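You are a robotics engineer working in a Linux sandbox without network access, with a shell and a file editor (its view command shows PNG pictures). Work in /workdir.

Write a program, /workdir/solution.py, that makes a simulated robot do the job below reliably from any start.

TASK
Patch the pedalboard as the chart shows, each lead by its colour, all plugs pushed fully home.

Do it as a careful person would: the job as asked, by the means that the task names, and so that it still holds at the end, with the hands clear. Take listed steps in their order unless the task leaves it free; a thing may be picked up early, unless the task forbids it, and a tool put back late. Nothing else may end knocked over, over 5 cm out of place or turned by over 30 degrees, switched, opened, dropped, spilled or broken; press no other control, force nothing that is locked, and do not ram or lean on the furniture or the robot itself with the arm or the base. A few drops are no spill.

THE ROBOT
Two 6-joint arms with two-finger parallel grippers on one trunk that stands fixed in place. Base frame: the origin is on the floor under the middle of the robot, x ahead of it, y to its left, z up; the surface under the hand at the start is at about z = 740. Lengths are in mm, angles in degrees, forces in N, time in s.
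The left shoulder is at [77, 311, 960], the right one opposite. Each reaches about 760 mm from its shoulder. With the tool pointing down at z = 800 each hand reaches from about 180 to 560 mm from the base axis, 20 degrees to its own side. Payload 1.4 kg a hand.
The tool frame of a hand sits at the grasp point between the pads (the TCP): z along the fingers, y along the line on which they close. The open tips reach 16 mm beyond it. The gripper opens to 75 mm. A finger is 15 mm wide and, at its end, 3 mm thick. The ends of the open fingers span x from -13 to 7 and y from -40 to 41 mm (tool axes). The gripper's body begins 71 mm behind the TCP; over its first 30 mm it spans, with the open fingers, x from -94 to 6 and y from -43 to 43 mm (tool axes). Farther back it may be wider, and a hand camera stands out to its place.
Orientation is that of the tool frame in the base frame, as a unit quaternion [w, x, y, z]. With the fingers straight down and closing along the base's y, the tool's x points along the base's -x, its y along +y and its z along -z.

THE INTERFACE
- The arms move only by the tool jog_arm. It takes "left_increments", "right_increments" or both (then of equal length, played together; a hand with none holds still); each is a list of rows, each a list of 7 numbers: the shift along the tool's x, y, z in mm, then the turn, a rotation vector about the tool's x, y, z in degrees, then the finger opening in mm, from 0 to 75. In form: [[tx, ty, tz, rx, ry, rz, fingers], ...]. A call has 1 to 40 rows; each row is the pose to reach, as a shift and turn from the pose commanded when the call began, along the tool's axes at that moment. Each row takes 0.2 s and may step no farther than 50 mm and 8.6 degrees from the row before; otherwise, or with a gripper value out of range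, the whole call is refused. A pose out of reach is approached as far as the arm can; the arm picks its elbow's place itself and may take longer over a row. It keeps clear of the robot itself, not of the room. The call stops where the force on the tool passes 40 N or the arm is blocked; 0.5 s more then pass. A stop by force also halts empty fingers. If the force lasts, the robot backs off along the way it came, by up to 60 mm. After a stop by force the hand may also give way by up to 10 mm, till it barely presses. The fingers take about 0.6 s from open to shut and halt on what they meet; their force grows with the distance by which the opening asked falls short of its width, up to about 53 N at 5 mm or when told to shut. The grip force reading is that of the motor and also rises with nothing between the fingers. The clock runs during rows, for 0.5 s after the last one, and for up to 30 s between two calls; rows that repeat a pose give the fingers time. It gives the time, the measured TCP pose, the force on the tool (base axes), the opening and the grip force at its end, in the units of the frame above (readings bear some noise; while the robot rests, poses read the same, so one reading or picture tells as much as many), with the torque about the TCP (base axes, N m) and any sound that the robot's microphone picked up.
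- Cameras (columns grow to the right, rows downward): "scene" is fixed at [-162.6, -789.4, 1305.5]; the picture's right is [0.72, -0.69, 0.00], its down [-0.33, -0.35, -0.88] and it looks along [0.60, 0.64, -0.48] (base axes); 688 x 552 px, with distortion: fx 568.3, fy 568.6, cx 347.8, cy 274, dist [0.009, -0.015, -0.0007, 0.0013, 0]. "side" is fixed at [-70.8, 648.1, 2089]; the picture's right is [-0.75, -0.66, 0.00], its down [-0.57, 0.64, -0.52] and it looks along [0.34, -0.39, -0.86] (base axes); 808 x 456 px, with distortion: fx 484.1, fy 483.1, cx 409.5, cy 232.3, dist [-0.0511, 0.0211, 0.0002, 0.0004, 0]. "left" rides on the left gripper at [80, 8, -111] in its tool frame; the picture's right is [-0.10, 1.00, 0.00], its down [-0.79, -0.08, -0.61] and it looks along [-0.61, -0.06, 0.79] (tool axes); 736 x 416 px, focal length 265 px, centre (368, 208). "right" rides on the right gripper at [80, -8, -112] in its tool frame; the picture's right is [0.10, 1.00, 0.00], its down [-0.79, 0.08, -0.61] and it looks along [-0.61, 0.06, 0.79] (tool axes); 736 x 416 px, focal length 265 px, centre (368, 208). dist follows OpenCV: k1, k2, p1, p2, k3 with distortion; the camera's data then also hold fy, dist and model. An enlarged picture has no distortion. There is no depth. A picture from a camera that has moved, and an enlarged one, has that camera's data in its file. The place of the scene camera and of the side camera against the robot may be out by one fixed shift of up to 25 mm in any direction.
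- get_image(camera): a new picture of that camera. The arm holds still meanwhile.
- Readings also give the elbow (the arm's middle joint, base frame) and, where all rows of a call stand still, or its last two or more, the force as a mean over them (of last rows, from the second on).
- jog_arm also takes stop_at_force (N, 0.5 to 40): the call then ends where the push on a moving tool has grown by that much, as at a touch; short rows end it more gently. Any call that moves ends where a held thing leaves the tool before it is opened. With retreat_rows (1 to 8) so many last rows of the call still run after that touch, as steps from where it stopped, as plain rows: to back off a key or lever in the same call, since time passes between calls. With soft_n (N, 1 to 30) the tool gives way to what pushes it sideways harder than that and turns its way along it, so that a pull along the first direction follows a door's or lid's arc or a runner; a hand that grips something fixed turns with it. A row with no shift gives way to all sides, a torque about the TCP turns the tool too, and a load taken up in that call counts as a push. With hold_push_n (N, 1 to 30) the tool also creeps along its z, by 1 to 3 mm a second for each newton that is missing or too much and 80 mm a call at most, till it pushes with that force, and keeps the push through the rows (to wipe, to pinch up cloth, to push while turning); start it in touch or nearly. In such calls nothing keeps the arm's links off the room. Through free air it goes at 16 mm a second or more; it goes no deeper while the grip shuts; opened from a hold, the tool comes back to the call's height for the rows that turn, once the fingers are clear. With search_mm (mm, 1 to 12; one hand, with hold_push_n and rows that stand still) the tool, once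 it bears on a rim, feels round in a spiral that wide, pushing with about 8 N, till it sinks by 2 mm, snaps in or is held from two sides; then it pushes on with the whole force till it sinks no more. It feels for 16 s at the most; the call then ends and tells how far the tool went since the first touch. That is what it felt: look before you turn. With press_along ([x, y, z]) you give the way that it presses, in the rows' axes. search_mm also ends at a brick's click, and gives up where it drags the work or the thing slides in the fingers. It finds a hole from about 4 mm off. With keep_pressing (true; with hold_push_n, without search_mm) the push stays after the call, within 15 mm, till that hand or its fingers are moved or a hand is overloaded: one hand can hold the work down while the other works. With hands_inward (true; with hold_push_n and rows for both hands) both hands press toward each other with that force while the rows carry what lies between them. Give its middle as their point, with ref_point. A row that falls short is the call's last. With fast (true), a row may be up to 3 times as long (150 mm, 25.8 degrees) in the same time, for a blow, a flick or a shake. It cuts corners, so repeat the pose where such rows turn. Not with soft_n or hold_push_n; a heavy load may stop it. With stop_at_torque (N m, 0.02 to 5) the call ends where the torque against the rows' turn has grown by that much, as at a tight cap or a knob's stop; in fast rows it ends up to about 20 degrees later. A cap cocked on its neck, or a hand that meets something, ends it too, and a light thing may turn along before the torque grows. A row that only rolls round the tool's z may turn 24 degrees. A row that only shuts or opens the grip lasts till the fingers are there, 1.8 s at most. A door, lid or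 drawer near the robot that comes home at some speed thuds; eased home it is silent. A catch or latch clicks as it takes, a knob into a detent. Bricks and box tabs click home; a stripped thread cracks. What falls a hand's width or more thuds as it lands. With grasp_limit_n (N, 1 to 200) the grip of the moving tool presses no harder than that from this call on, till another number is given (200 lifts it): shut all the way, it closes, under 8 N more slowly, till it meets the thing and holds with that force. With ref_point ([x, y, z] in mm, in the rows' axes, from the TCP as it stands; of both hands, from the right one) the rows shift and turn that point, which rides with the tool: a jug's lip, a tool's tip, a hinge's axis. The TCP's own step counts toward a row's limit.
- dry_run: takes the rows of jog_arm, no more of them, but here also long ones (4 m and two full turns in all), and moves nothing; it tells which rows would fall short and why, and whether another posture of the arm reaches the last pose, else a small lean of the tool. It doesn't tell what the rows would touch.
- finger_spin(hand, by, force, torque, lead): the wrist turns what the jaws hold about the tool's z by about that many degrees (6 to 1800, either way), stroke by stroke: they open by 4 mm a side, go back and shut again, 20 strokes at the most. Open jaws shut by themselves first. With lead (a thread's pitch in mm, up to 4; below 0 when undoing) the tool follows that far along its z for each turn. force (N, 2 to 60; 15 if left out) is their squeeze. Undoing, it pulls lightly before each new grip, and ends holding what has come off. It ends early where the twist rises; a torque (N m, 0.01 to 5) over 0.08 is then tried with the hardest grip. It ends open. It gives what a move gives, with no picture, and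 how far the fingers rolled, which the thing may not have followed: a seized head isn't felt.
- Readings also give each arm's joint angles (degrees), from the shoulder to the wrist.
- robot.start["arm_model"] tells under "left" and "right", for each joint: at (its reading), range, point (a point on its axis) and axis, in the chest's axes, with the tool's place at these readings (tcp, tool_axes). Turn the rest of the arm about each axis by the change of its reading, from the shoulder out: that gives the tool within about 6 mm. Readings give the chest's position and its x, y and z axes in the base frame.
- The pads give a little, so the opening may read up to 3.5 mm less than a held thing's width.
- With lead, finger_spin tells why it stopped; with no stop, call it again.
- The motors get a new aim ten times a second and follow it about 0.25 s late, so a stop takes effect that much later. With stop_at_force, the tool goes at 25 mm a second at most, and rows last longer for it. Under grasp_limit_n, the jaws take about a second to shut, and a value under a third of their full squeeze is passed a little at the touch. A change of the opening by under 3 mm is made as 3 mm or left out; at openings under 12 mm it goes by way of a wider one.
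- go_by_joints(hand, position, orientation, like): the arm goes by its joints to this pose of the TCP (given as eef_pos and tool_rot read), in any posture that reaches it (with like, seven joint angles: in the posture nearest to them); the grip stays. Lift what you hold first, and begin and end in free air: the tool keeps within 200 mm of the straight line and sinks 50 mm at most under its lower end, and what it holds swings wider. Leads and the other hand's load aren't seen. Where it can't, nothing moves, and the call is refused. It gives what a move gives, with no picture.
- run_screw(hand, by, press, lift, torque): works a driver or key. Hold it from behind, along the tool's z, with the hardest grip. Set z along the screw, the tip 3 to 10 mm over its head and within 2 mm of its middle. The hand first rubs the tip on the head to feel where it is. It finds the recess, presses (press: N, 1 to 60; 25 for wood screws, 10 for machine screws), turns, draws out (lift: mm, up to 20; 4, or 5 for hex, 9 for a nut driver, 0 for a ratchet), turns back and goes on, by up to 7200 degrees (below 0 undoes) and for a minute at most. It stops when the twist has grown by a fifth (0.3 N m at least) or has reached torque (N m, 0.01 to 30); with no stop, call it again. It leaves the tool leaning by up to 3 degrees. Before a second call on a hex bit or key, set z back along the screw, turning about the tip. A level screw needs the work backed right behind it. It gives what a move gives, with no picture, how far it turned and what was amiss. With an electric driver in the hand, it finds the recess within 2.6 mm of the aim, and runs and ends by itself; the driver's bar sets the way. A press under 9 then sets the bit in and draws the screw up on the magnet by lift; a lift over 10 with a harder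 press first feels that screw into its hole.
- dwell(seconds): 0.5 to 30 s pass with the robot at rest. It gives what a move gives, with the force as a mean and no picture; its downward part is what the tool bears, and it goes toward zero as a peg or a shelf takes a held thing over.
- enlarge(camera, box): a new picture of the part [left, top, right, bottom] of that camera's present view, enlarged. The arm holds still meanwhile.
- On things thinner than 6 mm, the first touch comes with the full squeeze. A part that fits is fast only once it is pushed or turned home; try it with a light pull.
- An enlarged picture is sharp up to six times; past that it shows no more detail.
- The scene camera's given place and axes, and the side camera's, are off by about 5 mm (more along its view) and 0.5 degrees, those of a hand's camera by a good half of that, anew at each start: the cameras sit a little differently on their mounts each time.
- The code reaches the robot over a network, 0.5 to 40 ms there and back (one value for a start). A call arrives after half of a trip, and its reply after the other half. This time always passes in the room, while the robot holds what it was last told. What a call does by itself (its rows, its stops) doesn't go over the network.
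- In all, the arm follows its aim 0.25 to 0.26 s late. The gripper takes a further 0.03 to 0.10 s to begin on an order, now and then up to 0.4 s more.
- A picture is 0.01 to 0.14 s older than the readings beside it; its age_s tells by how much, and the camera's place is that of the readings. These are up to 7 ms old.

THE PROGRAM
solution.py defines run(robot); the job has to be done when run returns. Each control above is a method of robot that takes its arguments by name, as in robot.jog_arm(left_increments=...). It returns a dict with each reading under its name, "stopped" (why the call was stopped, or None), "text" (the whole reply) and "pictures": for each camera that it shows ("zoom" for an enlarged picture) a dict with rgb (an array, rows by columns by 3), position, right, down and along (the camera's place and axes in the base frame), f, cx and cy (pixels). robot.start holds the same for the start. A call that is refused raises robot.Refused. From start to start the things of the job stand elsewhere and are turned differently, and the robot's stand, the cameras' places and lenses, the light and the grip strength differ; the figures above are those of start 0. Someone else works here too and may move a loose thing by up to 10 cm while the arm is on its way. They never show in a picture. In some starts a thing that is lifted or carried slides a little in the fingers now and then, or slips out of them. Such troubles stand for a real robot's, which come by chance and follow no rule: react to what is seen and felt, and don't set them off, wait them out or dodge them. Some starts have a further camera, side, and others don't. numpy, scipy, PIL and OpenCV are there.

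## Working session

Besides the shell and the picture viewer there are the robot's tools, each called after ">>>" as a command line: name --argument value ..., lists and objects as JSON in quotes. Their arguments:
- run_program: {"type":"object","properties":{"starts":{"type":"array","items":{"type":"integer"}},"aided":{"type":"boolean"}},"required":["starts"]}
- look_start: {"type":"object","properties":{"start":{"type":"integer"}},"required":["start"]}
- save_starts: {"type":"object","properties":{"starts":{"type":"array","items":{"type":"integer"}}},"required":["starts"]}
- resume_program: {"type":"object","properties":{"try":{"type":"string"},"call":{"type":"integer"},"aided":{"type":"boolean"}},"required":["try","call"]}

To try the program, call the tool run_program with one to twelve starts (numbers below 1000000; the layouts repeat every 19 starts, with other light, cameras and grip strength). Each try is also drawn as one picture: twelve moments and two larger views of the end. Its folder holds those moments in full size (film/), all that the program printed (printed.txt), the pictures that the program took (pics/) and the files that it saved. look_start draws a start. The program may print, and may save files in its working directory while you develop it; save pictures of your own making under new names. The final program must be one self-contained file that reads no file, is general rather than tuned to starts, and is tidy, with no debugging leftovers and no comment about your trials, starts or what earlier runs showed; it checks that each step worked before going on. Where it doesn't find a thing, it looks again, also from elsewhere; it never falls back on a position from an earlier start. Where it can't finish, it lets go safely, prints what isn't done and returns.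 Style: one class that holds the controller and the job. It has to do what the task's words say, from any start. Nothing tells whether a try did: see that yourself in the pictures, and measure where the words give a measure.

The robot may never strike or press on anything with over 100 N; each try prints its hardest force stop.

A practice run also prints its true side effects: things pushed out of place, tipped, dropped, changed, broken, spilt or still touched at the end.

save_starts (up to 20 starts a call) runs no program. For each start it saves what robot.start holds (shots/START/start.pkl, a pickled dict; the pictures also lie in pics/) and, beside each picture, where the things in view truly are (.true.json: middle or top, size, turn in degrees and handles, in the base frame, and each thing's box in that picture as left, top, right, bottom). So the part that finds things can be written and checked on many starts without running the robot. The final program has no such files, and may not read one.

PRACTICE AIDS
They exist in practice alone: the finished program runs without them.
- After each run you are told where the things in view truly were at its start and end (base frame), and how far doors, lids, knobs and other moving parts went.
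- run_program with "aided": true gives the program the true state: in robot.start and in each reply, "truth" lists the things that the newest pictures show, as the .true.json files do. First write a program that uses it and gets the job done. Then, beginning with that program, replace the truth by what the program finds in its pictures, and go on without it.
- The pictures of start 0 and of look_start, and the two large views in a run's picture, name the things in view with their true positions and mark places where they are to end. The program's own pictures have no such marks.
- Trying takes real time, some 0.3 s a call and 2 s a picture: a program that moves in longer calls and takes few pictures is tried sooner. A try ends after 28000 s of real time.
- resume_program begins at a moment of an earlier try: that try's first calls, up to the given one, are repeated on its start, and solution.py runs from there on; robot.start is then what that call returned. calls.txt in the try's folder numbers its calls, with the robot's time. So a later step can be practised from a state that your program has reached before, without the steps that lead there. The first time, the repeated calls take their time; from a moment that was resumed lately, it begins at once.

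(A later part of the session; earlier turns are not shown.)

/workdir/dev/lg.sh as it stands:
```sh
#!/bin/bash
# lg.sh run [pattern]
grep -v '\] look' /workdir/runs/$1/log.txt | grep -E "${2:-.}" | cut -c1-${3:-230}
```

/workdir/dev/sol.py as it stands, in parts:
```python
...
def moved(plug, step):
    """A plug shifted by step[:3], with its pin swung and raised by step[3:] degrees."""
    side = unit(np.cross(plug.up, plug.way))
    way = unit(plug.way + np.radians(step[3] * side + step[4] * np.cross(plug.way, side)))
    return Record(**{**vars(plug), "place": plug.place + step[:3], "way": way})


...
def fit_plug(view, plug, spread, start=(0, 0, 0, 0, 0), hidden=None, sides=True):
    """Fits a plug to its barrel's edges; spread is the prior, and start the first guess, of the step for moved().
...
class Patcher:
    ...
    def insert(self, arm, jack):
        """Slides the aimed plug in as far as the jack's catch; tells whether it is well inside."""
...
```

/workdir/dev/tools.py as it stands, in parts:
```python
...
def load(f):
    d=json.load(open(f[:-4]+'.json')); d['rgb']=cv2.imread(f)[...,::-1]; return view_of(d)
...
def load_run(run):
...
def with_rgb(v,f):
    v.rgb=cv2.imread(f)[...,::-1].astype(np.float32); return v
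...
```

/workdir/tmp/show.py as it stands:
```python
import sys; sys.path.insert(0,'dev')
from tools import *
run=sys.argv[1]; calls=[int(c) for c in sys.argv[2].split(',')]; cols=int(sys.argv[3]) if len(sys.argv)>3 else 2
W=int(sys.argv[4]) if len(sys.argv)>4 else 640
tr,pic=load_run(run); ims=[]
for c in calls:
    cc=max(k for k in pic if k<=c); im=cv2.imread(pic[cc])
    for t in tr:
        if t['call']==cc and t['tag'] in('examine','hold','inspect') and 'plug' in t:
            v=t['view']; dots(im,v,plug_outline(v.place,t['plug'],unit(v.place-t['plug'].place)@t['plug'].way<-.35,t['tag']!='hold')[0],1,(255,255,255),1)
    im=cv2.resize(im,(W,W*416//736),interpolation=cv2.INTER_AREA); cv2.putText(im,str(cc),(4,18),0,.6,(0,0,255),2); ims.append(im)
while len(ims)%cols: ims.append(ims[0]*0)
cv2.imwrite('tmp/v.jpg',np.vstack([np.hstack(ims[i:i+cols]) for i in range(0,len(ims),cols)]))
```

View /workdir/tmp/v.jpg

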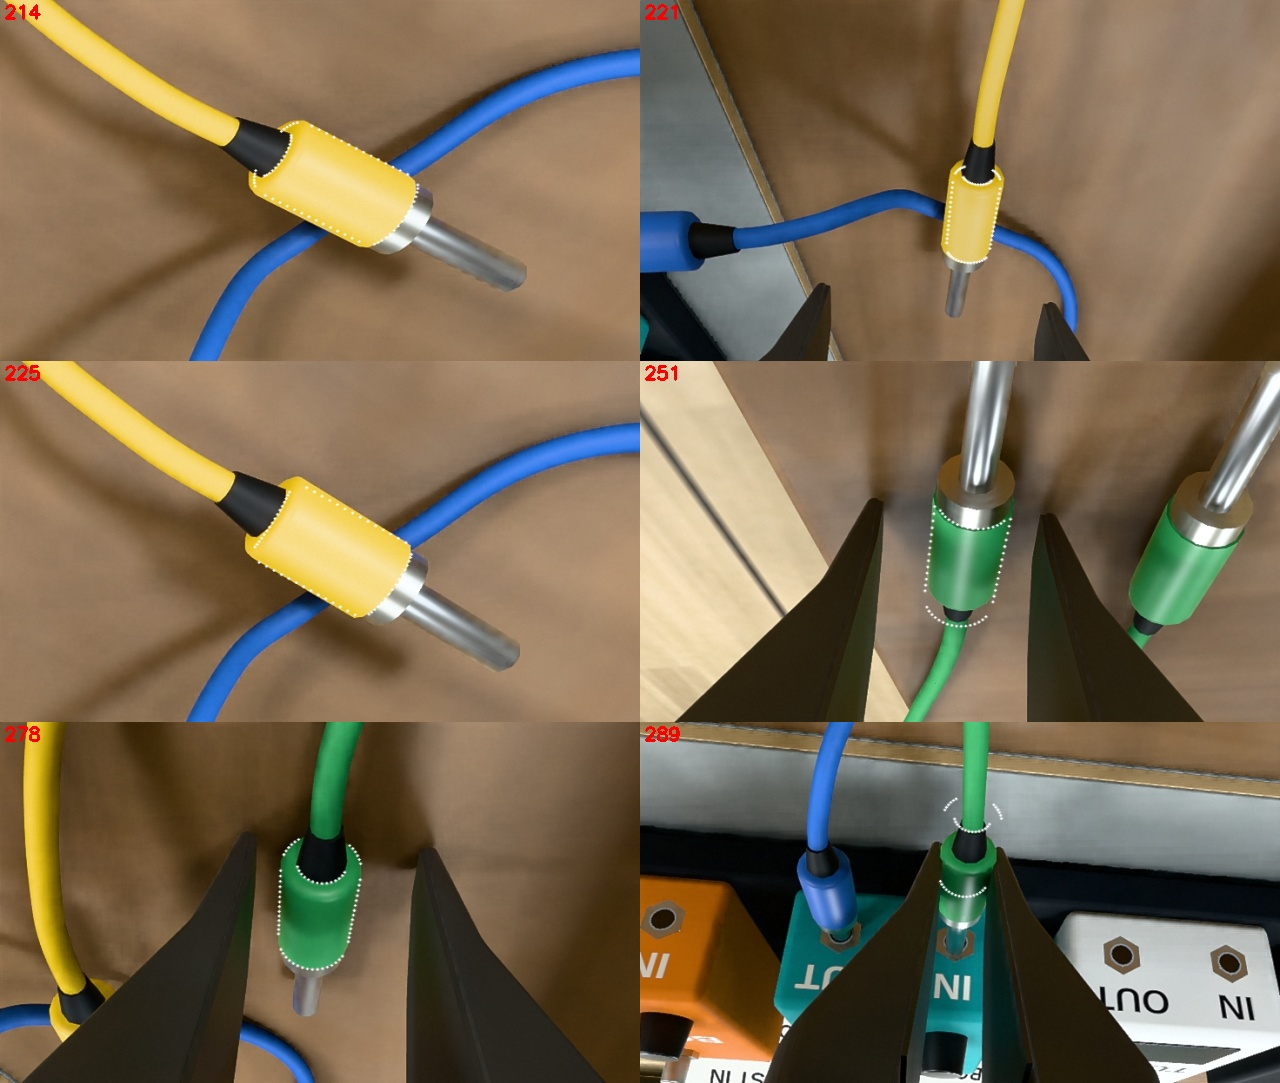

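```bash
cd /workdir; dev/lg.sh 028_start7 'located|plan |picked|lay |stage|SNAP plug_in|NOTE|stop|refused|no way' 150 | sed 's/array//g; s/colour=//; s/ place=.*sense/ sense/' | head -75
```

```text
[38] located blue plugs=[(([480., 585., 748.]), -173), (([485., 543., 748.]), -173)] over=set()
[51] picked w=12.8 F=[ 1.4  0.7 -0.4] sense=-1 lean=20
[52] lay touch=[440.   503.58 747.07] way=-105.0 cost=0.28
[64] located blue plugs=[(([357., 178., 747.]), -72), (([461., 362., 748.]), 28)] over=set()
[64] plan hand=left blue lean=24 jack=5
[80] picked w=12.8 F=[-0.3  0.5  1.3] sense=1 lean=24
[81] SNAP plug_in {'hand': 'left', 'jack': 5}
[95] located blue plugs=[(([404., 257., 747.]), -23), (([356., 176., 747.]), -47)] over=set()
[95] plan hand=left blue lean=24 jack=1
[104] picked w=12.8 F=[-1.2 -0.1  3.9] sense=1 lean=24
[105] SNAP plug_in {'hand': 'left', 'jack': 1}
[118] located blue plugs=[(([357., 181., 746.]), -48), (([404., 260., 747.]), -21)] over=set()
[118] plan hand=left blue lean=30 jack=5
[129] picked w=12.8 F=[-0.1 -0.1  3.5] sense=1 lean=30
[130] SNAP plug_in {'hand': 'left', 'jack': 5}
[143] located blue plugs=[(([397., 241., 746.]), -22), (([356., 178., 747.]), -45)] over=set()
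[143] plan hand=left blue lean=30 jack=1
[155] picked w=12.8 F=[-2.5 -0.4  3.3] sense=1 lean=30
[156] SNAP plug_in {'hand': 'left', 'jack': 1}
[169] located blue plugs=[(([357., 179., 747.]), -41), (([396., 245., 747.]), -22)] over=set()
[169] plan hand=left blue lean=18 jack=1
[185] picked w=12.8 F=[-1.6  0.3  1.6] sense=1 lean=18
[186] SNAP plug_in {'hand': 'left', 'jack': 1}
[200] located blue plugs=[(([359., 180., 747.]), -48), (([404., 246., 749.]), -22)] over=set()
[200] plan hand=left blue lean=18 jack=5
[217] picked w=12.8 F=[-0.6  0.9  0.2] sense=1 lean=18
[218] SNAP plug_in {'hand': 'left', 'jack': 5}
[232] located blue plugs=[(([404., 241., 748.]), -19), (([360., 178., 747.]), -42)] over=set()
[232] plan hand=left blue lean=37 jack=1
[242] picked w=12.8 F=[-0.2  0.   3.2] sense=1 lean=37
[243] SNAP plug_in {'hand': 'left', 'jack': 1}
[256] located blue plugs=[(([361., 179., 747.]), -42), (([402., 247., 748.]), -19)] over=set()
[256] plan hand=left blue lean=24 jack=5
[265] picked w=12.8 F=[-2.3  0.1  3.6] sense=1 lean=24
[266] SNAP plug_in {'hand': 'left', 'jack': 5}
[279] located blue plugs=[(([360., 178., 747.]), -40), (([398., 238., 747.]), -19)] over=set()
[279] plan hand=left blue lean=14 jack=1
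[287] picked w=12.8 F=[1.2 0.1 4.3] sense=1 lean=14
[288] SNAP plug_in {'hand': 'left', 'jack': 1}
[301] located blue plugs=[(([361., 177., 747.]), -40), (([398., 242., 748.]), -20)] over=set()
[301] plan hand=left blue lean=30 jack=5
[309] picked w=12.8 F=[1.6 0.1 3.2] sense=1 lean=30
[310] SNAP plug_in {'hand': 'left', 'jack': 5}
[323] located blue plugs=[(([361., 177., 747.]), -38), (([396., 233., 747.]), -19)] over=set()
[323] plan hand=left blue lean=18 jack=1
[336] picked w=12.8 F=[-0.4  1.3  0.9] sense=1 lean=18
[337] SNAP plug_in {'hand': 'left', 'jack': 1}
[350] located blue plugs=[(([363., 177., 747.]), -38), (([397., 235., 748.]), -21)] over=set()
[350] plan hand=left blue lean=37 jack=5
[360] picked w=12.8 F=[-0.9  0.5  2.8] sense=1 lean=37
[361] SNAP plug_in {'hand': 'left', 'jack': 5}
[374] located blue plugs=[(([362., 177., 748.]), -37), (([395., 232., 746.]), -19)] over=set()
[374] plan hand=left blue lean=24 jack=1
[385] picked w=12.8 F=[-1.6  1.1  2.6] sense=1 lean=24
[386] SNAP plug_in {'hand': 'left', 'jack': 1}
[399] located yellow plugs=[(([ 579., -293.,  747.]), 170), (([ 572., -334.,  748.]), 170)] over=set()
[411] picked w=12.8 F=[-2.5  1.   0.9] sense=-1 lean=20
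[412] lay touch=[ 390.   -245.57  747.07] way=105.0 cost=0.6
[422] located yellow plugs=[(([ 396., -147.,  750.]), -94), (([286.,  98., 750.]), 150)] over=set()
[422] plan hand=right yellow lean=24 jack=6
[437] picked w=12.8 F=[-1.   0.1  1.3] sense=1 lean=24
[438] SNAP plug_in {'hand': 'right', 'jack': 6}
[510] located yellow plugs=[(([ 393., -143.,  750.]), -87)] over=set()
[510] plan hand=left yellow lean=24 jack=3
[521] picked w=12.8 F=[-4.   4.1  1.6] sense=1 lean=24
[522] SNAP plug_in {'hand': 'left', 'jack': 3}
[585] located yellow plugs=[] over=set()
[594] located green plugs=[(([ 449., -375.,  750.]), -172), (([ 455., -416.,  749.]), -172)] over=set()
[609] picked w=12.8 F=[-0.5  0.2 -0.8] sense=-1 lean=20
[610] lay touch=[ 390.   -243.87  747.07] way=105.0 cost=0.61
[620] located green plugs=[(([300.,  94., 747.]), 159), (([ 412., -109.,  747.]), -104)] over=set()
[620] plan hand=right green lean=24 jack=7
[634] picked w=12.8 F=[ 1.   2.2 -0.2] sense=1 lean=24
[635] SNAP plug_in {'hand': 'right', 'jack': 7}
[712] located green plugs=[(([ 396., -149.,  747.]), -101)] over=set()
```

View /workdir/runs/028_start7/film.png

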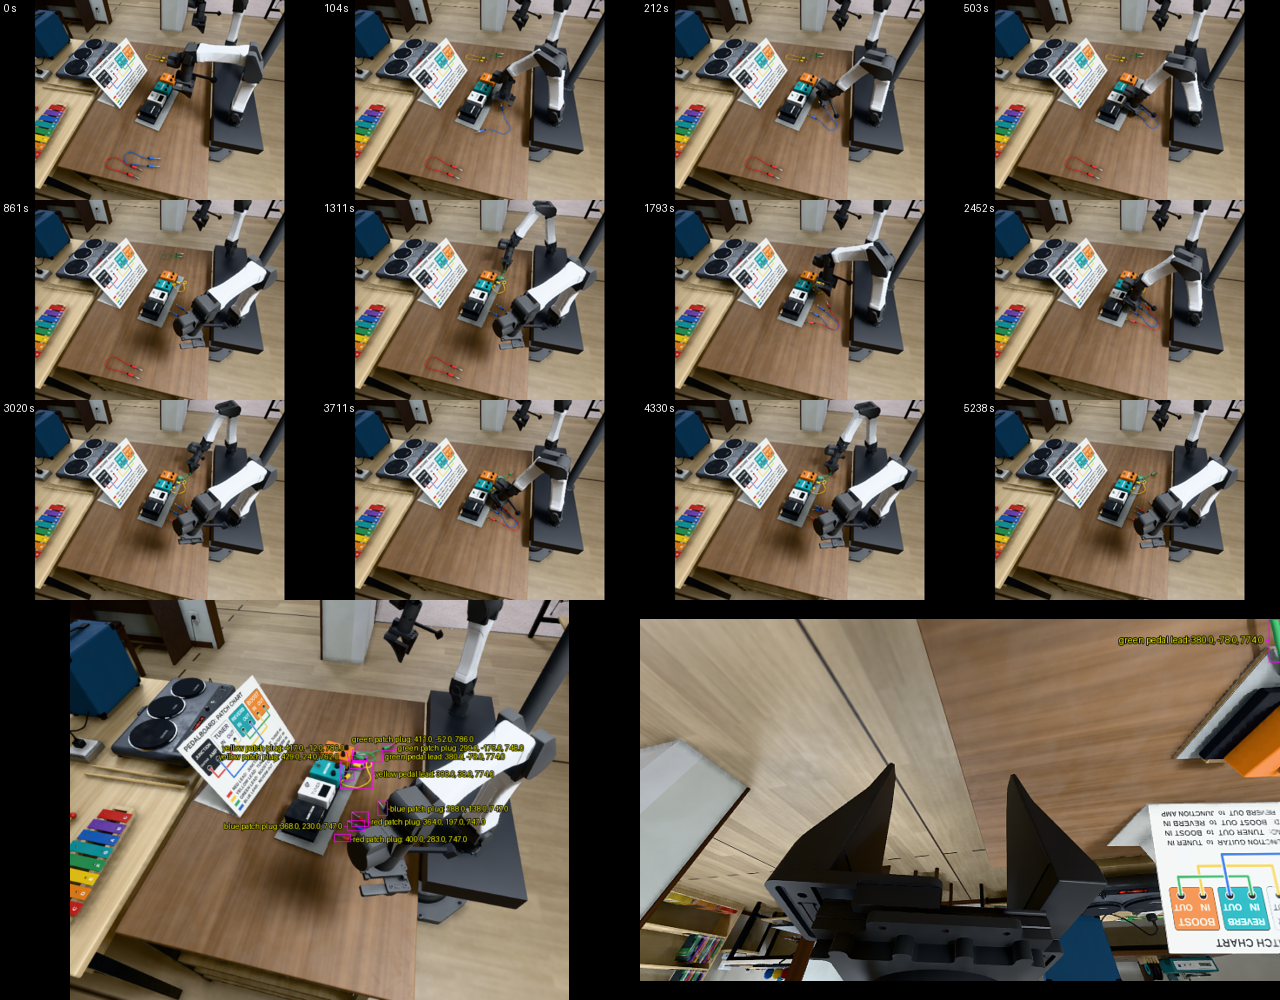

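```bash
cd /workdir; dev/lg.sh 028_start7 '.' 190 | awk -F'[][]' '($2<=25) || ($2>=80 && $2<=92) || ($2>=522 && $2<=548)' | sed 's/ sd=.*//' | cut -c1-170; python3 tmp/show.py 028_start7 83,87,88,289 2
```

```text
[3] guess guess=[520 150 -10] score=0.79
[3] board step=[-1.6  -0.45 -1.82 -1.92  6.07  1.59] agree=399 sought=418
[5] board step=[-0.11 -0.38 -0.09 -8.31  0.21  1.78] agree=381 sought=405
[7] centre shift=[ 9.77 -3.25 -9.22] miss=5.48
[8] board step=[-0.4  -0.41 -0.02  1.66 -1.67  2.72] agree=250 sought=274
[10] board step=[ 0.33 -0.16  0.11 -0.42  4.71  0.39] agree=223 sought=257
[12] board step=[-0.27  0.14 -0.14 -0.77 -2.88 -2.03] agree=273 sought=313
[14] centre shift=[-5.12  2.4  12.5 ] miss=15.07
[15] board step=[-0.36  0.07 -0.04  0.11 -3.31  0.39] agree=36 sought=116
[17] board step=[ 0.27 -0.   -0.02 -0.88  2.62  0.95] agree=316 sought=353
[20] board step=[-0.59 -2.15 -1.44 16.67  2.56  3.52] agree=365 sought=403
[23] board step=[ 0.51 -0.06  0.22 -1.29  2.24  1.44] agree=133 sought=145
[25] board step=[-0.03 -0.26  0.08 -2.47 -2.22  0.01] agree=274 sought=342
[80] picked w=12.8 F=[-0.3  0.5  1.3] place=[-1.86 -0.   11.4 ] way=[-0.91 -0.    0.42] sense=1 lean=24
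[81] SNAP plug_in {'hand': 'left', 'jack': 5}
[83] board step=[ 0.45  0.41 -0.05 -0.94  3.59 -3.05] agree=290 sought=333
[85] settle tries=1 miss=[-0.28  0.89 -0.1   0.13  0.2  -0.01]
[86] board step=[-0.02  0.18 -0.03 -0.97  0.29 -0.79] agree=183 sought=244
[87] hold place=[-1.86 -0.   11.4 ] pitch=24.88 share=0.0
[90] SNAP locate {'colour': 'blue'}
[522] SNAP plug_in {'hand': 'left', 'jack': 3}
[524] board step=[ 0.02  0.04 -0.21 -1.45 -0.14 -0.24] agree=253 sought=289
[527] settle tries=2 miss=[ 0.35  0.44  0.31 -0.09  0.08 -0.08]
[528] board step=[-0.09 -0.1   0.11  0.18  0.94  0.67] agree=159 sought=201
[529] hold place=[-3.45  0.   12.19] pitch=23.91 share=0.0
[532] SNAP locate {'colour': 'yellow'}
[536] examine place=[457.18  -8.34 748.45] yaw=49.57 slope=2.06 score=0.81 share=0.2
[537] examine place=[432.18 -33.16 746.72] yaw=-7.26 slope=17.91 score=0.75 share=0.33
[538] examine place=[386.52 -24.37 746.76] yaw=152.0 slope=0.0 score=0.63 share=0.0
[541] examine place=[443.42 -18.61 747.09] yaw=-168.0 slope=12.0 score=0.77 share=0.0
[542] examine place=[420.54 -44.75 747.23] yaw=-18.95 slope=2.48 score=0.8 share=0.18
[543] examine place=[428.5  -43.85 748.57] yaw=-128.0 slope=-12.0 score=0.74 share=0.0
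[544] examine place=[374.95 -39.29 746.45] yaw=168.22 slope=-13.38 score=0.67 share=0.25
[548] examine place=[430.58  -9.03 748.63] yaw=-15.82 slope=13.92 score=0.88 share=0.37
```

View /workdir/tmp/v.jpg

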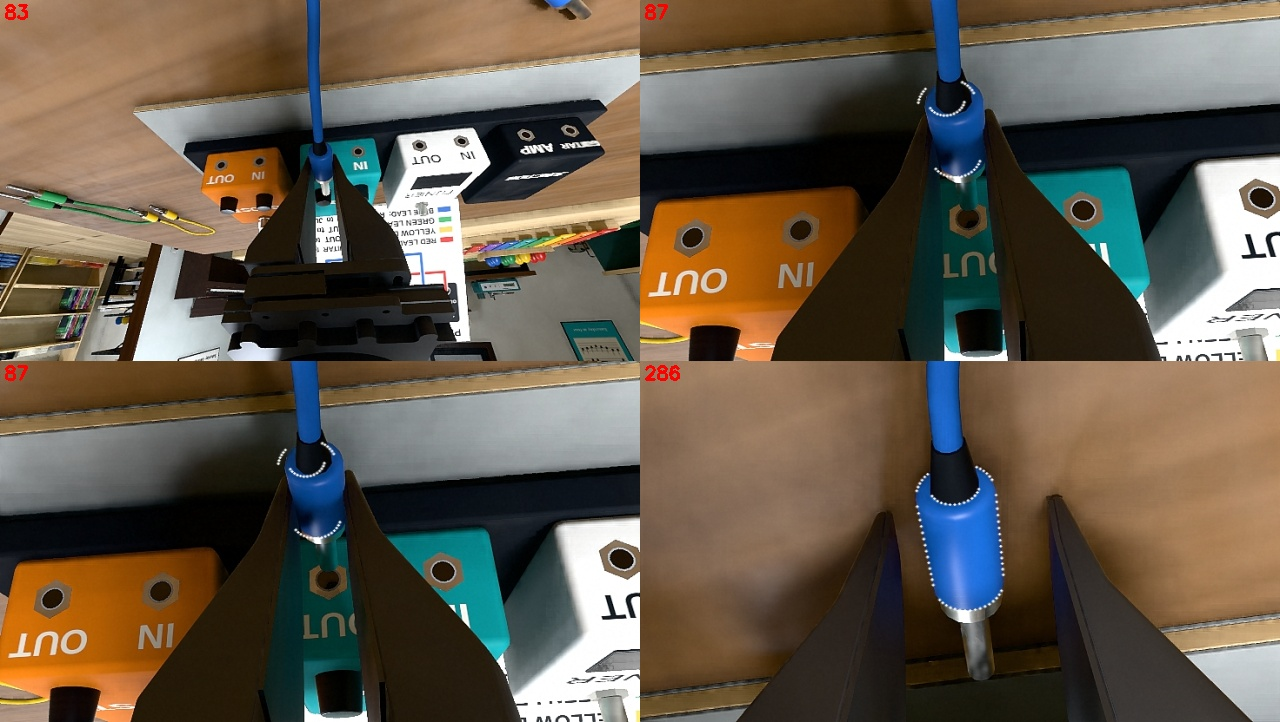

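```bash
cd /workdir; grep -h centre runs/02[4-8]*/log.txt | cut -c1-80; python3 tmp/show.py 028_start7 7,14 2; cat > tmp/h1.py <<'E'
import sys; sys.path.insert(0,'dev')
from tools import *
for run,call in (('028_start7',87),('028_start0',289)):
    tr,pic=load_run(run)
    t=[t for t in tr if t['tag']=='hold' and t['call']==call][0]
    v=with_rgb(t['view'],pic[call]); p=t['plug']
    print(v.place,v.f,p.place,p.way,p.up)
    old=sol.find_edges
    def fe(*a):
        r=old(*a); print('  found',len(r[0]),'of',len(a[1]),'reach',round(a[5],1)); return r
    sol.find_edges=fe
    for s in (0,8): print(fit_plug(v,moved(p,np.r_[s*p.way,0,0]),[2,.5,2,1,8],sides=False).share)
    sol.find_edges=old
E
python3 tmp/h1.py
```

```text
[7] centre shift=[-0.76 -1.71 -1.17] miss=0.87
[17] centre shift=[-4.34  0.34  3.88] miss=1.09
[7] centre shift=[ 11.24  -0.77 -15.97] miss=4.9
[14] centre shift=[ 3.3   2.56 -1.28] miss=0.98
[20] centre shift=[-1.79  1.93  2.89] miss=0.41
[7] centre shift=[-0.67 -1.74 -1.32] miss=0.89
[17] centre shift=[-4.34  0.34  3.88] miss=1.09
[7] centre shift=[ 2.57 -0.24 -4.75] miss=1.35
[17] centre shift=[-3.28  1.5   5.12] miss=1.67
[7] centre shift=[-1.47 -4.22 -4.85] miss=0.52
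[17] centre shift=[ 0.91 -1.73  0.78] miss=0.92
[7] centre shift=[-1.83 -0.74  4.11] miss=0.16
[17] centre shift=[0.81 0.22 2.01] miss=0.93
[7] centre shift=[ 9.77 -3.25 -9.22] miss=5.48
[14] centre shift=[-5.12  2.4  12.5 ] miss=15.07
[29] centre shift=[ 1.51  5.56 -4.52] miss=2.15
[  78.78    8.42 -111.28] 648.8 [-1.86 -0.   11.4 ] [-0.91  0.    0.42] [-0.4  -0.   -0.92]
  found 37 of 42 reach 12.4
  found 35 of 42 reach 8.8
  found 26 of 42 reach 5.3
  found 7 of 42 reach 2.6
0.0
  found 12 of 42 reach 11.8
  found 10 of 42 reach 8.4
0.0
[  78.29   -5.72 -109.01] 619.6 [ 7.8   0.   10.86] [-0.89  0.    0.45] [-0.45 -0.05 -0.89]
  found 3 of 42 reach 12.5
0.0
  found 13 of 42 reach 11.9
  found 11 of 42 reach 8.5
0.0
```

View /workdir/tmp/v.jpg

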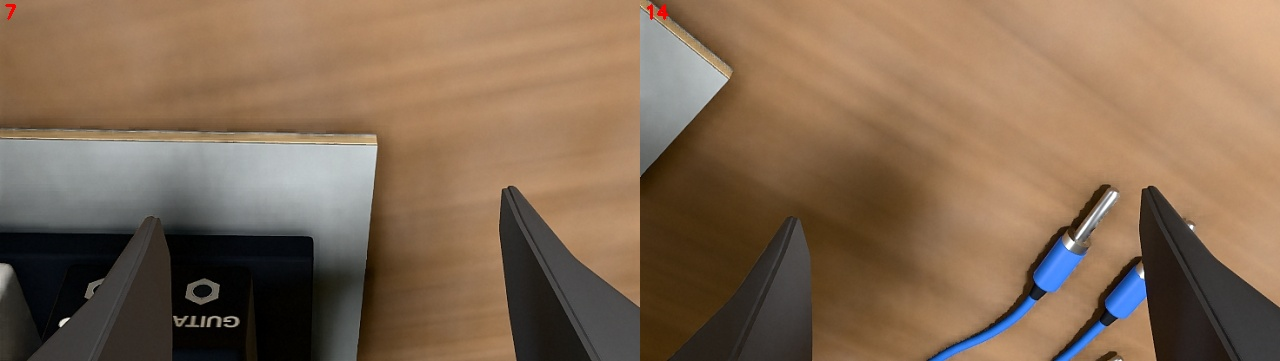

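```bash
cd /workdir; cat > tmp/m1.py <<'E'
import sys; sys.path.insert(0,'dev')
from tools import *
m=pickle.load(open(f'runs/{sys.argv[1]}/moves.pkl','rb'))
for x in m:
    if int(sys.argv[2])<=x['call']<=int(sys.argv[3]): print(x['call'],x['hand'][0],x['ok'],x['pose'][0],'lead',x['order']-x['q'],'F',x['F'],x['w'])
E
python3 tmp/m1.py 028_start0 273 283; for s in 15 2 16 14; do echo == $s; dev/lg.sh 028_start$s 'located|plan |lay |stage|SNAP plug_in|NOTE|stop|refused|no way|share=0.0$' 150 | sed 's/array//g; s/colour=//; s/ place=.*sense/ sense/; s/SNAP plug_in.*/IN/; s/plugs=//; s/ over=set()//; s/plan hand=//; s/located //; s/\.,/,/g; s/[()]//g; s/  */ /g' | head -48 | tr '\n' ' ' | cut -c1-2600; echo; done
```

```text
273 r True [ 240.06 -126.37  758.29] lead [-0.05  1.1   0.6  -1.45  0.44 -0.45] F [-0.7 -1.1  9.1] 29.6
274 r True [ 240.37 -125.86  758.44] lead [-0.02  0.72  0.52 -2.15 -0.71 -0.28] F [-1.2 -0.7  7.7] 29.6
275 r True [ 240.56 -125.82  758.42] lead [ 0.01  0.5   0.34 -2.44 -0.76 -0.29] F [-1.3 -2.4  8.1] 29.6
276 r True [ 240.5  -125.97  758.49] lead [-0.03  0.37  0.26 -2.86 -0.91 -0.27] F [-2.5 -2.5  6.1] 29.6
277 r True [ 240.7  -126.02  758.44] lead [-0.    0.26  0.15 -3.05 -0.93 -0.44] F [-1.1 -2.5  6.5] 29.6
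279 r True [ 241.29 -126.04  758.84] lead [ 0.09  0.27  0.11 -3.65 -0.92 -0.28] F [-0.4 -1.1  5.8] 29.6
280 r True [ 241.08 -125.76  758.8 ] lead [-0.02  0.18  0.09 -3.88 -1.   -0.24] F [-0.2 -2.3  7.6] 29.6
281 r True [ 254.08 -114.04  762.48] lead [-0.02  0.16  0.09  0.39 -0.7  -0.14] F [0.6 0.2 1.4] 12.8
282 r True [ 247.81 -119.63  790.23] lead [ 0.17 -0.95 -1.16  1.8  -0.03  0.09] F [-0.5 -0.9 -4.7] 12.8
283 r True [334.08 -64.47 853.87] lead [ 0.27  1.35 -1.47  1.91  0.48  0.94] F [-3.3 -5.6 -0.7] 12.8
== 15
[30] blue [[380, 334, 749.], 152, [399, 371, 749.], 152] [45] lay touch=[390. 211.97 747.07] way=-105.0 cost=0.38 [58] blue [[275, -44, 749.], 160, [ 302, -107, 747.], -136] [58] right blue lean=18 jack=5 [78] IN [136] blue [[ 376, -158, 749.], 70] [136] right blue lean=24 jack=1 [143] blue [[ 376, -158, 748.], 70] [143] right blue lean=30 jack=1 [159] IN [217] yellow [[ 576, -521, 749.], -164, [ 588, -561, 748.], -164] [229] yellow [[ 578, -521, 749.], -164, [ 590, -561, 748.], -164] [242] lay touch=[ 365. -178.43 747.07] way=-90.0 cost=0.53 [252] yellow [[ 363, -511, 751.], -167, [ 409, -325, 750.], 131] [266] lay touch=[ 390. -508.43 747.07] way=105.0 cost=0.42 [275] yellow [[ 295, -190, 748.], 59, [ 385, -377, 747.], -12] [275] right yellow lean=24 jack=3 [294] IN [310] hold place=[-3.4 -0.03 11.58] pitch=23.62 share=0.0 [323] yellow [[ 287, -191, 749.], 51, [ 358, -266, 749.], 26] [323] right yellow lean=24 jack=6 [341] IN [347] hold place=[6.25 0. 9.8 ] pitch=26.11 share=0.0 [355] yellow [[ 299, -185, 750.], 55, [ 378, -263, 749.], 28] [355] right yellow lean=30 jack=6 [367] IN [425] yellow [[ 302, -180, 750.], 70] [425] right yellow lean=30 jack=3 [435] IN [508] green [[ 403, -574, 746.], 152, [ 382, -611, 750.], 152] [521] lay touch=[ 390. -507.13 747.07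] way=105.0 cost=0.42 [530] examine place=[ 410.51 -391.78 748.29] yaw=-40.0 slope=12.0 score=0.6 share=0.0 [533] green [[ 295, -181, 749.], 84, [ 413, -386, 748.], -26] [533] right green lean=24 jack=7 [548] IN [609] green [[ 295, -184, 749.], 85] [609] right green lean=24 jack=4 [620] IN [683] red [[526, 465, 748.], 179, [524, 426, 747.], 180] [699] lay touch=[390. 211.45 747.07] way=-105.0 cost=1.36 [720] red [[ 295, -130, 747.], -167] [720] left red lean=24 jack=0 [738] IN [805] red [[420, 113, 750.], 100] [823] red [[419, 115, 751.], 100] [843] red [[417, 116, 751.], 100] [866] red [[416, 116, 751.], 100] [884] red [[414, 119, 750.], 102] 

== 2
[30] blue [[500, 454, 748.], -154, [482, 491, 748.], -154] [45] lay touch=[390. 358.76 747.07] way=-105.0 cost=0.31 [54] blue [[300, 47, 748.], -149, [426, 215, 746.], 84] [54] left blue lean=18 jack=1 [70] IN [138] blue [[387, 242, 747.], 23] [138] left blue lean=24 jack=5 [152] IN [215] yellow [[ 385, -431, 747.], 157, [ 370, -470, 747.], 155] [229] lay touch=[ 365. -420.87 747.07] way=105.0 cost=1.04 [240] yellow [[ 264, -106, 749.], 90, [ 415, -276, 748.], -13] [240] right yellow lean=24 jack=3 [254] IN [310] yellow [[ 274, -149, 749.], -70] [310] right yellow lean=18 jack=6 [323] IN [373] green [[ 439, -542, 747.], -179, [ 440, -580, 746.], -177] [390] lay touch=[ 365. -420.16 747.07] way=105.0 cost=1.05 [399] green [[ 357, -328, 747.], -24, [ 255, -108, 747.], 79] [399] right green lean=24 jack=4 [407] green [[ 356, -327, 748.], -23, [ 254, -106, 746.], 79] [407] right green lean=30 jack=4 [415] green [[ 356, -327, 747.], -24, [ 254, -107, 747.], 79] [415] right green lean=18 jack=7 [431] IN [489] green [[240, -84, 749.], 31] [501] stage place=[295.41 79.89 746.33] way=41.48 springs=0, -18, 18 [508] examine place=[299.85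 33.67 748.53] yaw=48.0 slope=-12.0 score=0.85 share=0.0 [509] stop text=None [511] stop text=None [515] green [[297, 33, 750.], 52] [515] right green lean=24 jack=4 [533] IN [552] green [[312, 19, 748.], 48] [552] right green lean=30 jack=4 [571] green [[312, 18, 748.], 49] [571] left green lean=24 jack=4 [579] green [[308, 14, 747.], 48] [579] right green lean=18 jack=4 [596] green [[308, 21, 747.], 47] [596] left green lean=30 jack=4 [604] green [[305, 11, 746.], 45] [604] right green lean=24 jack=4 [625] green [[305, 23, 747.], 45] [625] right green lean=30 jack=4 [639] red [[272, 548, 750.], -146, [295, 514, 749.], -147] [658] lay touch=[365. 448.9 747.07] way=-105.0 cost=1.79 [669] red [[291, 139, 748.], -91, [437, 312, 748.], 12] 

== 16
[30] blue [[419, 442, 747.], -155, [403, 480, 748.], -155] [50] blue [[426, 440, 746.], -154, [407, 477, 748.], -154] [70] blue [[425, 441, 746.], -155, [407, 478, 748.], -154] [83] lay touch=[440. 252.97 747.07] way=105.0 cost=4.3 [95] blue [[503, 415, 748.], -8, [349, 578, 749.], 96] [95] left blue lean=18 jack=5 [112] IN [226] stop text=None [228] stop text=None [232] blue [[286, 217, 748.], 95] [232] left blue lean=14 jack=1 [260] blue [[283, 214, 747.], 96] [276] stage place=[240.06 125.39 747.14] way=78.02 springs=0, -18, 18 [296] blue [[246, 134, 752.], 72] [296] left blue lean=18 jack=1 [309] IN [368] yellow [[ 334, -484, 748.], 151, [ 313, -520, 745.], 150] [382] lay touch=[ 365. -442.06 747.07] way=105.0 cost=1.17 [391] yellow [[ 267, -121, 749.], 89, [ 399, -326, 748.], -24] [391] right yellow lean=18 jack=3 [402] IN [460] yellow [[ 344, -290, 748.], -77] [460] right yellow lean=24 jack=6 [477] IN [537] green [[ 443, -526, 749.], -155, [ 462, -566, 751.], -156] [548] lay touch=[ 365. -440.53 747.07] way=105.0 cost=1.18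 [557] green [[ 395, -321, 747.], -26, [ 273, -102, 749.], 92] [557] right green lean=18 jack=4 [565] green [[ 397, -321, 748.], -26, [ 273, -102, 748.], 92] [565] right green lean=24 jack=7 [578] IN [630] green [[ 257, -101, 750.], 57] [630] right green lean=18 jack=4 [643] IN [711] red [[420, 534, 748.], -163, [410, 576, 750.], -163] [724] lay touch=[265. 429.57 747.07] way=-90.0 cost=5.82 [734] red [[275, 298, 748.], 142, [255, 116, 750.], -149] [744] lay touch=[340. 459.57 747.07] way=-105.0 cost=3.47 [756] red [[246, 139, 748.], -87, [365, 324, 748.], 12] [756] left red lean=24 jack=2 [769] IN [821] red [[246, 154, 749.], 60] [821] right red lean=18 jack=0 [837] IN 

== 14
[30] blue [[431, 465, 748.], -171, [424, 506, 748.], -171] [44] lay touch=[390. 412.14 747.07] way=-105.0 cost=0.34 [53] blue [[290, 92, 749.], -79, [401, 296, 748.], 23] [53] left blue lean=24 jack=5 [66] IN [123] blue [[336, 132, 746.], 62] [123] left blue lean=24 jack=1 [135] IN [205] yellow [[ 565, -338, 748.], -156, [ 553, -300, 749.], -156] [218] lay touch=[ 415. -308.88 747.07] way=105.0 cost=0.34 [230] yellow [[311, 14, 749.], 96, [ 458, -193, 749.], -22] [230] right yellow lean=24 jack=3 [247] IN [309] yellow [[ 387, -111, 749.], -33] [309] right yellow lean=37 jack=6 [321] IN [381] green [[ 432, -501, 749.], -140, [ 405, -470, 749.], -140] [381] right green lean=14 jack=4 [393] IN [461] green [[ 334, -134, 746.], -64] [461] right green lean=24 jack=7 [474] IN [527] red [[437, 570, 749.], -175, [433, 611, 749.], -175] [541] lay touch=[365. 411.25 747.07] way=-105.0 cost=1.27 [551] red [[266, 87, 749.], -79, [372, 281, 748.], 22] [551] left red lean=24 jack=0 [570] IN [641] red [[268, 81, 747.], -83] [641] left red lean=24 jack=2 [657] IN 
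```

```bash
cd /workdir; dev/lg.sh 028_start15 '.' 190 | awk -F'[][]' '($2>=800 && $2<=845)' | sed 's/ sd=.*//' | cut -c1-150; python3 tmp/show.py 028_start15 804,809,813,817,310,347 2 560
```

```text
[800] examine found=None
[805] examine place=[419.64 112.67 750.47] yaw=99.88 slope=-4.69 score=0.9 share=0.92
[805] located colour=red plugs=[(array([420., 113., 750.]), 100)] over=set()
[808] examine place=[423.12 117.98 749.98] yaw=100.23 slope=-4.34 score=0.87 share=0.9
[810] settle tries=1 miss=[ 0.55 -0.3  -0.6  -0.03 -0.09 -0.02]
[811] examine place=[422.93 115.95 750.4 ] yaw=99.7 slope=-4.69 score=0.85 share=0.83
[812] settle tries=0 miss=[-0.64  0.23 -0.22  0.1  -0.06 -0.05]
[813] examine place=[421.92 114.56 749.13] yaw=99.82 slope=-5.79 score=0.78 share=0.92
[814] settle tries=1 miss=[ 0.12  0.3  -0.45 -0.18 -0.28  0.06]
[815] picked w=12.8 F=[-0.9  1.2  3.7] place=[ 2.06  0.   10.08] way=[ 0.94 -0.   -0.33] sense=-1 lean=20
[819] SNAP locate {'colour': 'red'}
[823] examine place=[419.41 114.72 750.77] yaw=100.29 slope=-4.61 score=0.9 share=0.98
[823] located colour=red plugs=[(array([419., 115., 751.]), 100)] over=set()
[826] examine place=[421.37 118.21 749.15] yaw=99.95 slope=-4.31 score=0.85 share=0.88
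[827] settle tries=0 miss=[-0.42  0.13 -0.41  0.06  0.11 -0.05]
[828] examine place=[421.75 117.42 748.95] yaw=99.77 slope=-4.75 score=0.76 share=0.85
[833] settle tries=4 miss=[-0.46 -0.22 -0.68 -0.15  0.15 -0.04]
[834] examine found=None
[834] settle tries=0 miss=[-0.46 -0.22 -0.68 -0.15  0.15 -0.04]
[835] picked w=12.8 F=[0.4 0.8 0.7] place=[ 1.89 -0.   11.48] way=[ 0.87  0.   -0.5 ] sense=-1 lean=30
[839] SNAP locate {'colour': 'red'}
[843] examine place=[416.76 116.27 750.86] yaw=100.16 slope=-3.89 score=0.9 share=0.95
[843] located colour=red plugs=[(array([417., 116., 751.]), 100)] over=set()
```

View /workdir/tmp/v.jpg

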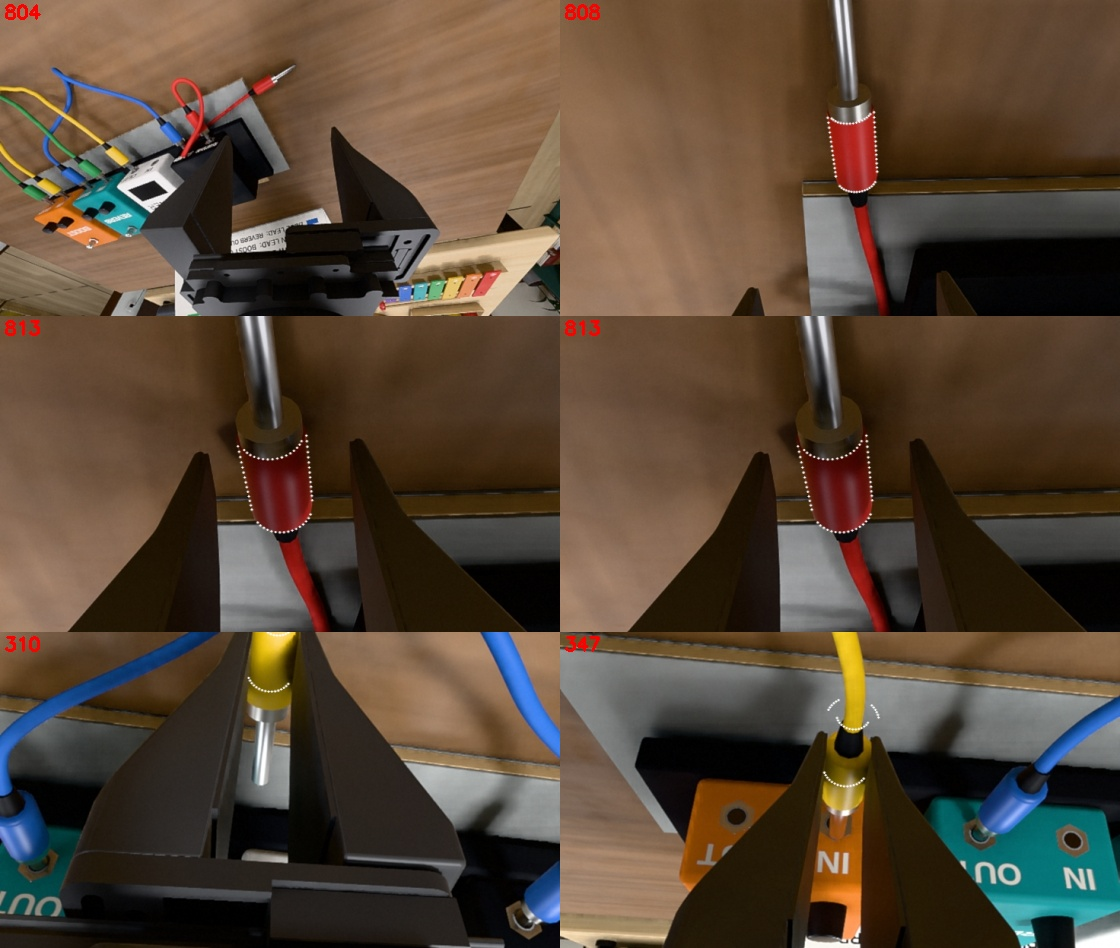

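```bash
cd /workdir; dev/lg.sh 028_start15 '.' 190 | awk -F'[][]' '($2>=293 && $2<=312)' | grep -v board | cut -c1-170; python3 tmp/m1.py 028_start15 303 312; python3 - <<'E'
import pickle
for r in ('028_start2','028_start16'):
    for x in pickle.load(open(f'/workdir/runs/{r}/moves.pkl','rb')):
        if not x['ok']: print(r,x['call'],x['hand'],x['pose'][0].round(),x['text'][-260:].replace('\n',' | '))
E
grep -n 'out of reach' runs/028_start2/calls.txt | head -3; sed -n 507,511p runs/028_start2/calls.txt | cut -c1-200
```

```text
[293] picked w=12.8 F=[-2.5  0.4  3.6] place=[6.46 0.   9.47] way=[-0.9  -0.    0.44] sense=1 lean=24
[294] SNAP plug_in {'hand': 'right', 'jack': 3}
[301] settle tries=4 miss=[ -7.36  -8.59 -26.68  -1.19   2.23   0.06]
[303] hold place=[-3.4  -0.03 11.58] pitch=23.62 share=0.67
[303] aim gap=12 off=[23.75  9.2  36.07] way=[ 0.99 -0.01  0.16]
[303]    TRUE ([516.0, -152.0, 789.0], -87.0, [(array([-6.7, 10.2, 29. ]), 99, -88.0)])
[308] settle tries=4 miss=[17.03 18.37 38.06  1.64 -5.78 -0.1 ]
[310] hold place=[-3.4  -0.03 11.58] pitch=23.62 share=0.0
304 r True [ 432.42 -114.28  824.52] lead [-0.06  5.28  2.05  5.03 -3.91  0.14] F [-6.  -3.8 17.1] 12.8
305 r True [ 430.99 -115.48  822.46] lead [-0.02  5.87  3.58  9.64 -3.7   0.77] F [-2.5 -1.9 19.4] 12.8
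306 r True [ 350.46 -146.25  761.61] lead [ 0.08  0.22 -0.38  1.62 -0.56  0.09] F [1.1 0.2 3. ] 13.0
307 r True [ 428.65 -121.6   826.65] lead [ 0.27 -2.05 -1.45 -2.51  0.56  0.35] F [ 0.3 -0.4 -3.6] 12.8
308 r True [ 355.27 -146.4   771.16] lead [-0.19  0.31 -0.26 -1.   -0.28  0.32] F [0.1 0.1 2.1] 12.8
311 r True [ 281.19 -199.06  757.  ] lead [-0.02  3.76  0.76 -6.98  0.19 -0.28] F [-3.5 -1.9 21.9] 12.8
312 r True [ 274.73 -194.9   757.41] lead [-0.01  3.86  0.6  -7.33  2.19 -0.88] F [-6.  -1.8 26. ] 39.2
028_start2 510 right [ 194. -215.  901.]  -0.09, -0.07] | right_gripper_width: 74.8 | right_grip_force: 0.0 | right_joint angles: [27.7, -13.6, 0.0, 134.8, 62.5, 89.8, 10.1] | right_elbow: [23.0, -320.0, 1217.0] | chest position: [0.1, 0.0, 960.1] | chest axes: [[1.0, 0.0, 0.0], [0.0, 1.0, 0.0], [0.0, 0.0, 1.0]]
028_start2 512 right [ 201. -208.  901.] , 0.01, -0.02] | right_gripper_width: 74.8 | right_grip_force: 0.1 | right_joint angles: [27.6, -14.3, 0.0, 135.0, 60.0, 89.0, 10.3] | right_elbow: [20.2, -321.0, 1215.7] | chest position: [0.1, 0.0, 960.1] | chest axes: [[1.0, 0.0, 0.0], [0.0, 1.0, 0.0], [0.0, 0.0, 1.0]]
028_start16 227 left [211. 328. 873.] -0.08, -0.05] | right_gripper_width: 27.0 | right_grip_force: 0.1 | right_joint angles: [-40.1, 4.2, 0.0, 101.3, 63.3, 86.7, -19.9] | right_elbow: [90.1, -325.1, 1223.0] | chest position: [0.0, -0.1, 960.1] | chest axes: [[1.0, 0.0, 0.0], [0.0, 1.0, 0.0], [0.0, 0.0, 1.0]]
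028_start16 229 left [216. 328. 881.] -0.06, -0.03] | right_gripper_width: 27.0 | right_grip_force: 0.0 | right_joint angles: [-40.1, 4.2, 0.0, 101.3, 63.3, 86.7, -19.9] | right_elbow: [90.1, -325.1, 1223.0] | chest position: [0.0, -0.1, 960.1] | chest axes: [[1.0, 0.0, 0.0], [0.0, 1.0, 0.0], [0.0, 0.0, 1.0]]
507 788.0 s get_image
508 788.1 s enlarge
509 791.3 s jog_arm
510 792.6 s dwell
511 793.6 s jog_arm
```

```bash
cd /workdir; dev/lg.sh 028_start2 '.' 190 | awk -F'[][]' '($2>=500 && $2<=575)' | grep -v board | cut -c1-150 | head -40;  python3 tmp/show.py 028_start2 508,514,540,551,560,570 2 560
```

```text
[500] picked w=12.8 F=[-0.3 -1.   1.5] place=[-4.15  0.    9.93] way=[-0.98 -0.    0.18] sense=1 lean=10
[501] stage place=[295.41  79.89 746.33] way=41.48 springs=(0, -18, 18)
[504] SNAP locate {'colour': 'green'}
[508] examine place=[299.85  33.67 748.53] yaw=48.0 slope=-12.0 score=0.85 share=0.0
[509] stop text=None
[511] stop text=None
[515] examine place=[296.99  33.4  749.82] yaw=52.42 slope=-7.63 score=0.81 share=0.74
[515] located colour=green plugs=[(array([297.,  33., 750.]), 52)] over=set()
[515] plan hand=right colour=green lean=24 jack=4
[518] examine place=[301.24  35.87 755.84] yaw=52.07 slope=-6.5 score=0.88 share=0.73
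[522] settle tries=3 miss=[-0.47  0.8   0.23 -0.14 -0.13  0.1 ]
[523] examine place=[300.15  36.73 757.03] yaw=52.4 slope=-6.88 score=0.87 share=0.84
[528] settle tries=4 miss=[-2.04  0.56 -3.65 -0.25  0.18  0.11]
[529] examine place=[299.75  36.85 754.07] yaw=55.22 slope=-2.15 score=0.78 share=0.66
[531] settle tries=2 miss=[-2.94  0.41 -4.09  1.18 -0.61  0.31]
[532] picked w=13.2 F=[-0.5 -2.2  9.3] place=[ 7.55  0.   11.71] way=[-0.93  0.    0.38] sense=1 lean=24
[533] SNAP plug_in {'hand': 'right', 'jack': 4}
[540] settle tries=4 miss=[ 0.25 -0.68  0.54  0.15 -0.43 -0.03]
[542] hold place=[ 2.83 -0.23 13.32] pitch=29.55 share=0.31
[545] SNAP locate {'colour': 'green'}
[549] examine place=[311.18  18.1  746.24] yaw=47.95 slope=14.96 score=0.9 share=0.35
[552] examine place=[312.43  18.75 748.14] yaw=47.94 slope=11.36 score=0.9 share=0.47
[552] located colour=green plugs=[(array([312.,  19., 748.]), 48)] over=set()
[552] plan hand=right colour=green lean=30 jack=4
[555] examine place=[322.09  33.71 748.67] yaw=46.07 slope=-0.24 score=0.84 share=0.27
[555] SNAP locate {'colour': 'green'}
[559] examine place=[310.62  16.89 748.07] yaw=48.54 slope=9.52 score=0.9 share=0.37
[562] examine place=[305.51  22.95 746.4 ] yaw=38.92 slope=8.22 score=0.9 share=0.4
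[565] examine place=[310.71  21.59 746.88] yaw=46.26 slope=-2.77 score=0.89 share=0.34
[568] examine place=[314.53  20.53 746.94] yaw=47.73 slope=-0.79 score=0.9 share=0.39
[571] examine place=[311.69  17.74 748.09] yaw=49.06 slope=9.0 score=0.9 share=0.43
[571] located colour=green plugs=[(array([312.,  18., 748.]), 49)] over=set()
[571] plan hand=left colour=green lean=24 jack=4
[575] examine place=[315.73  26.03 748.71] yaw=46.65 slope=-0.26 score=0.89 share=0.33
[575] SNAP locate {'colour': 'green'}
```

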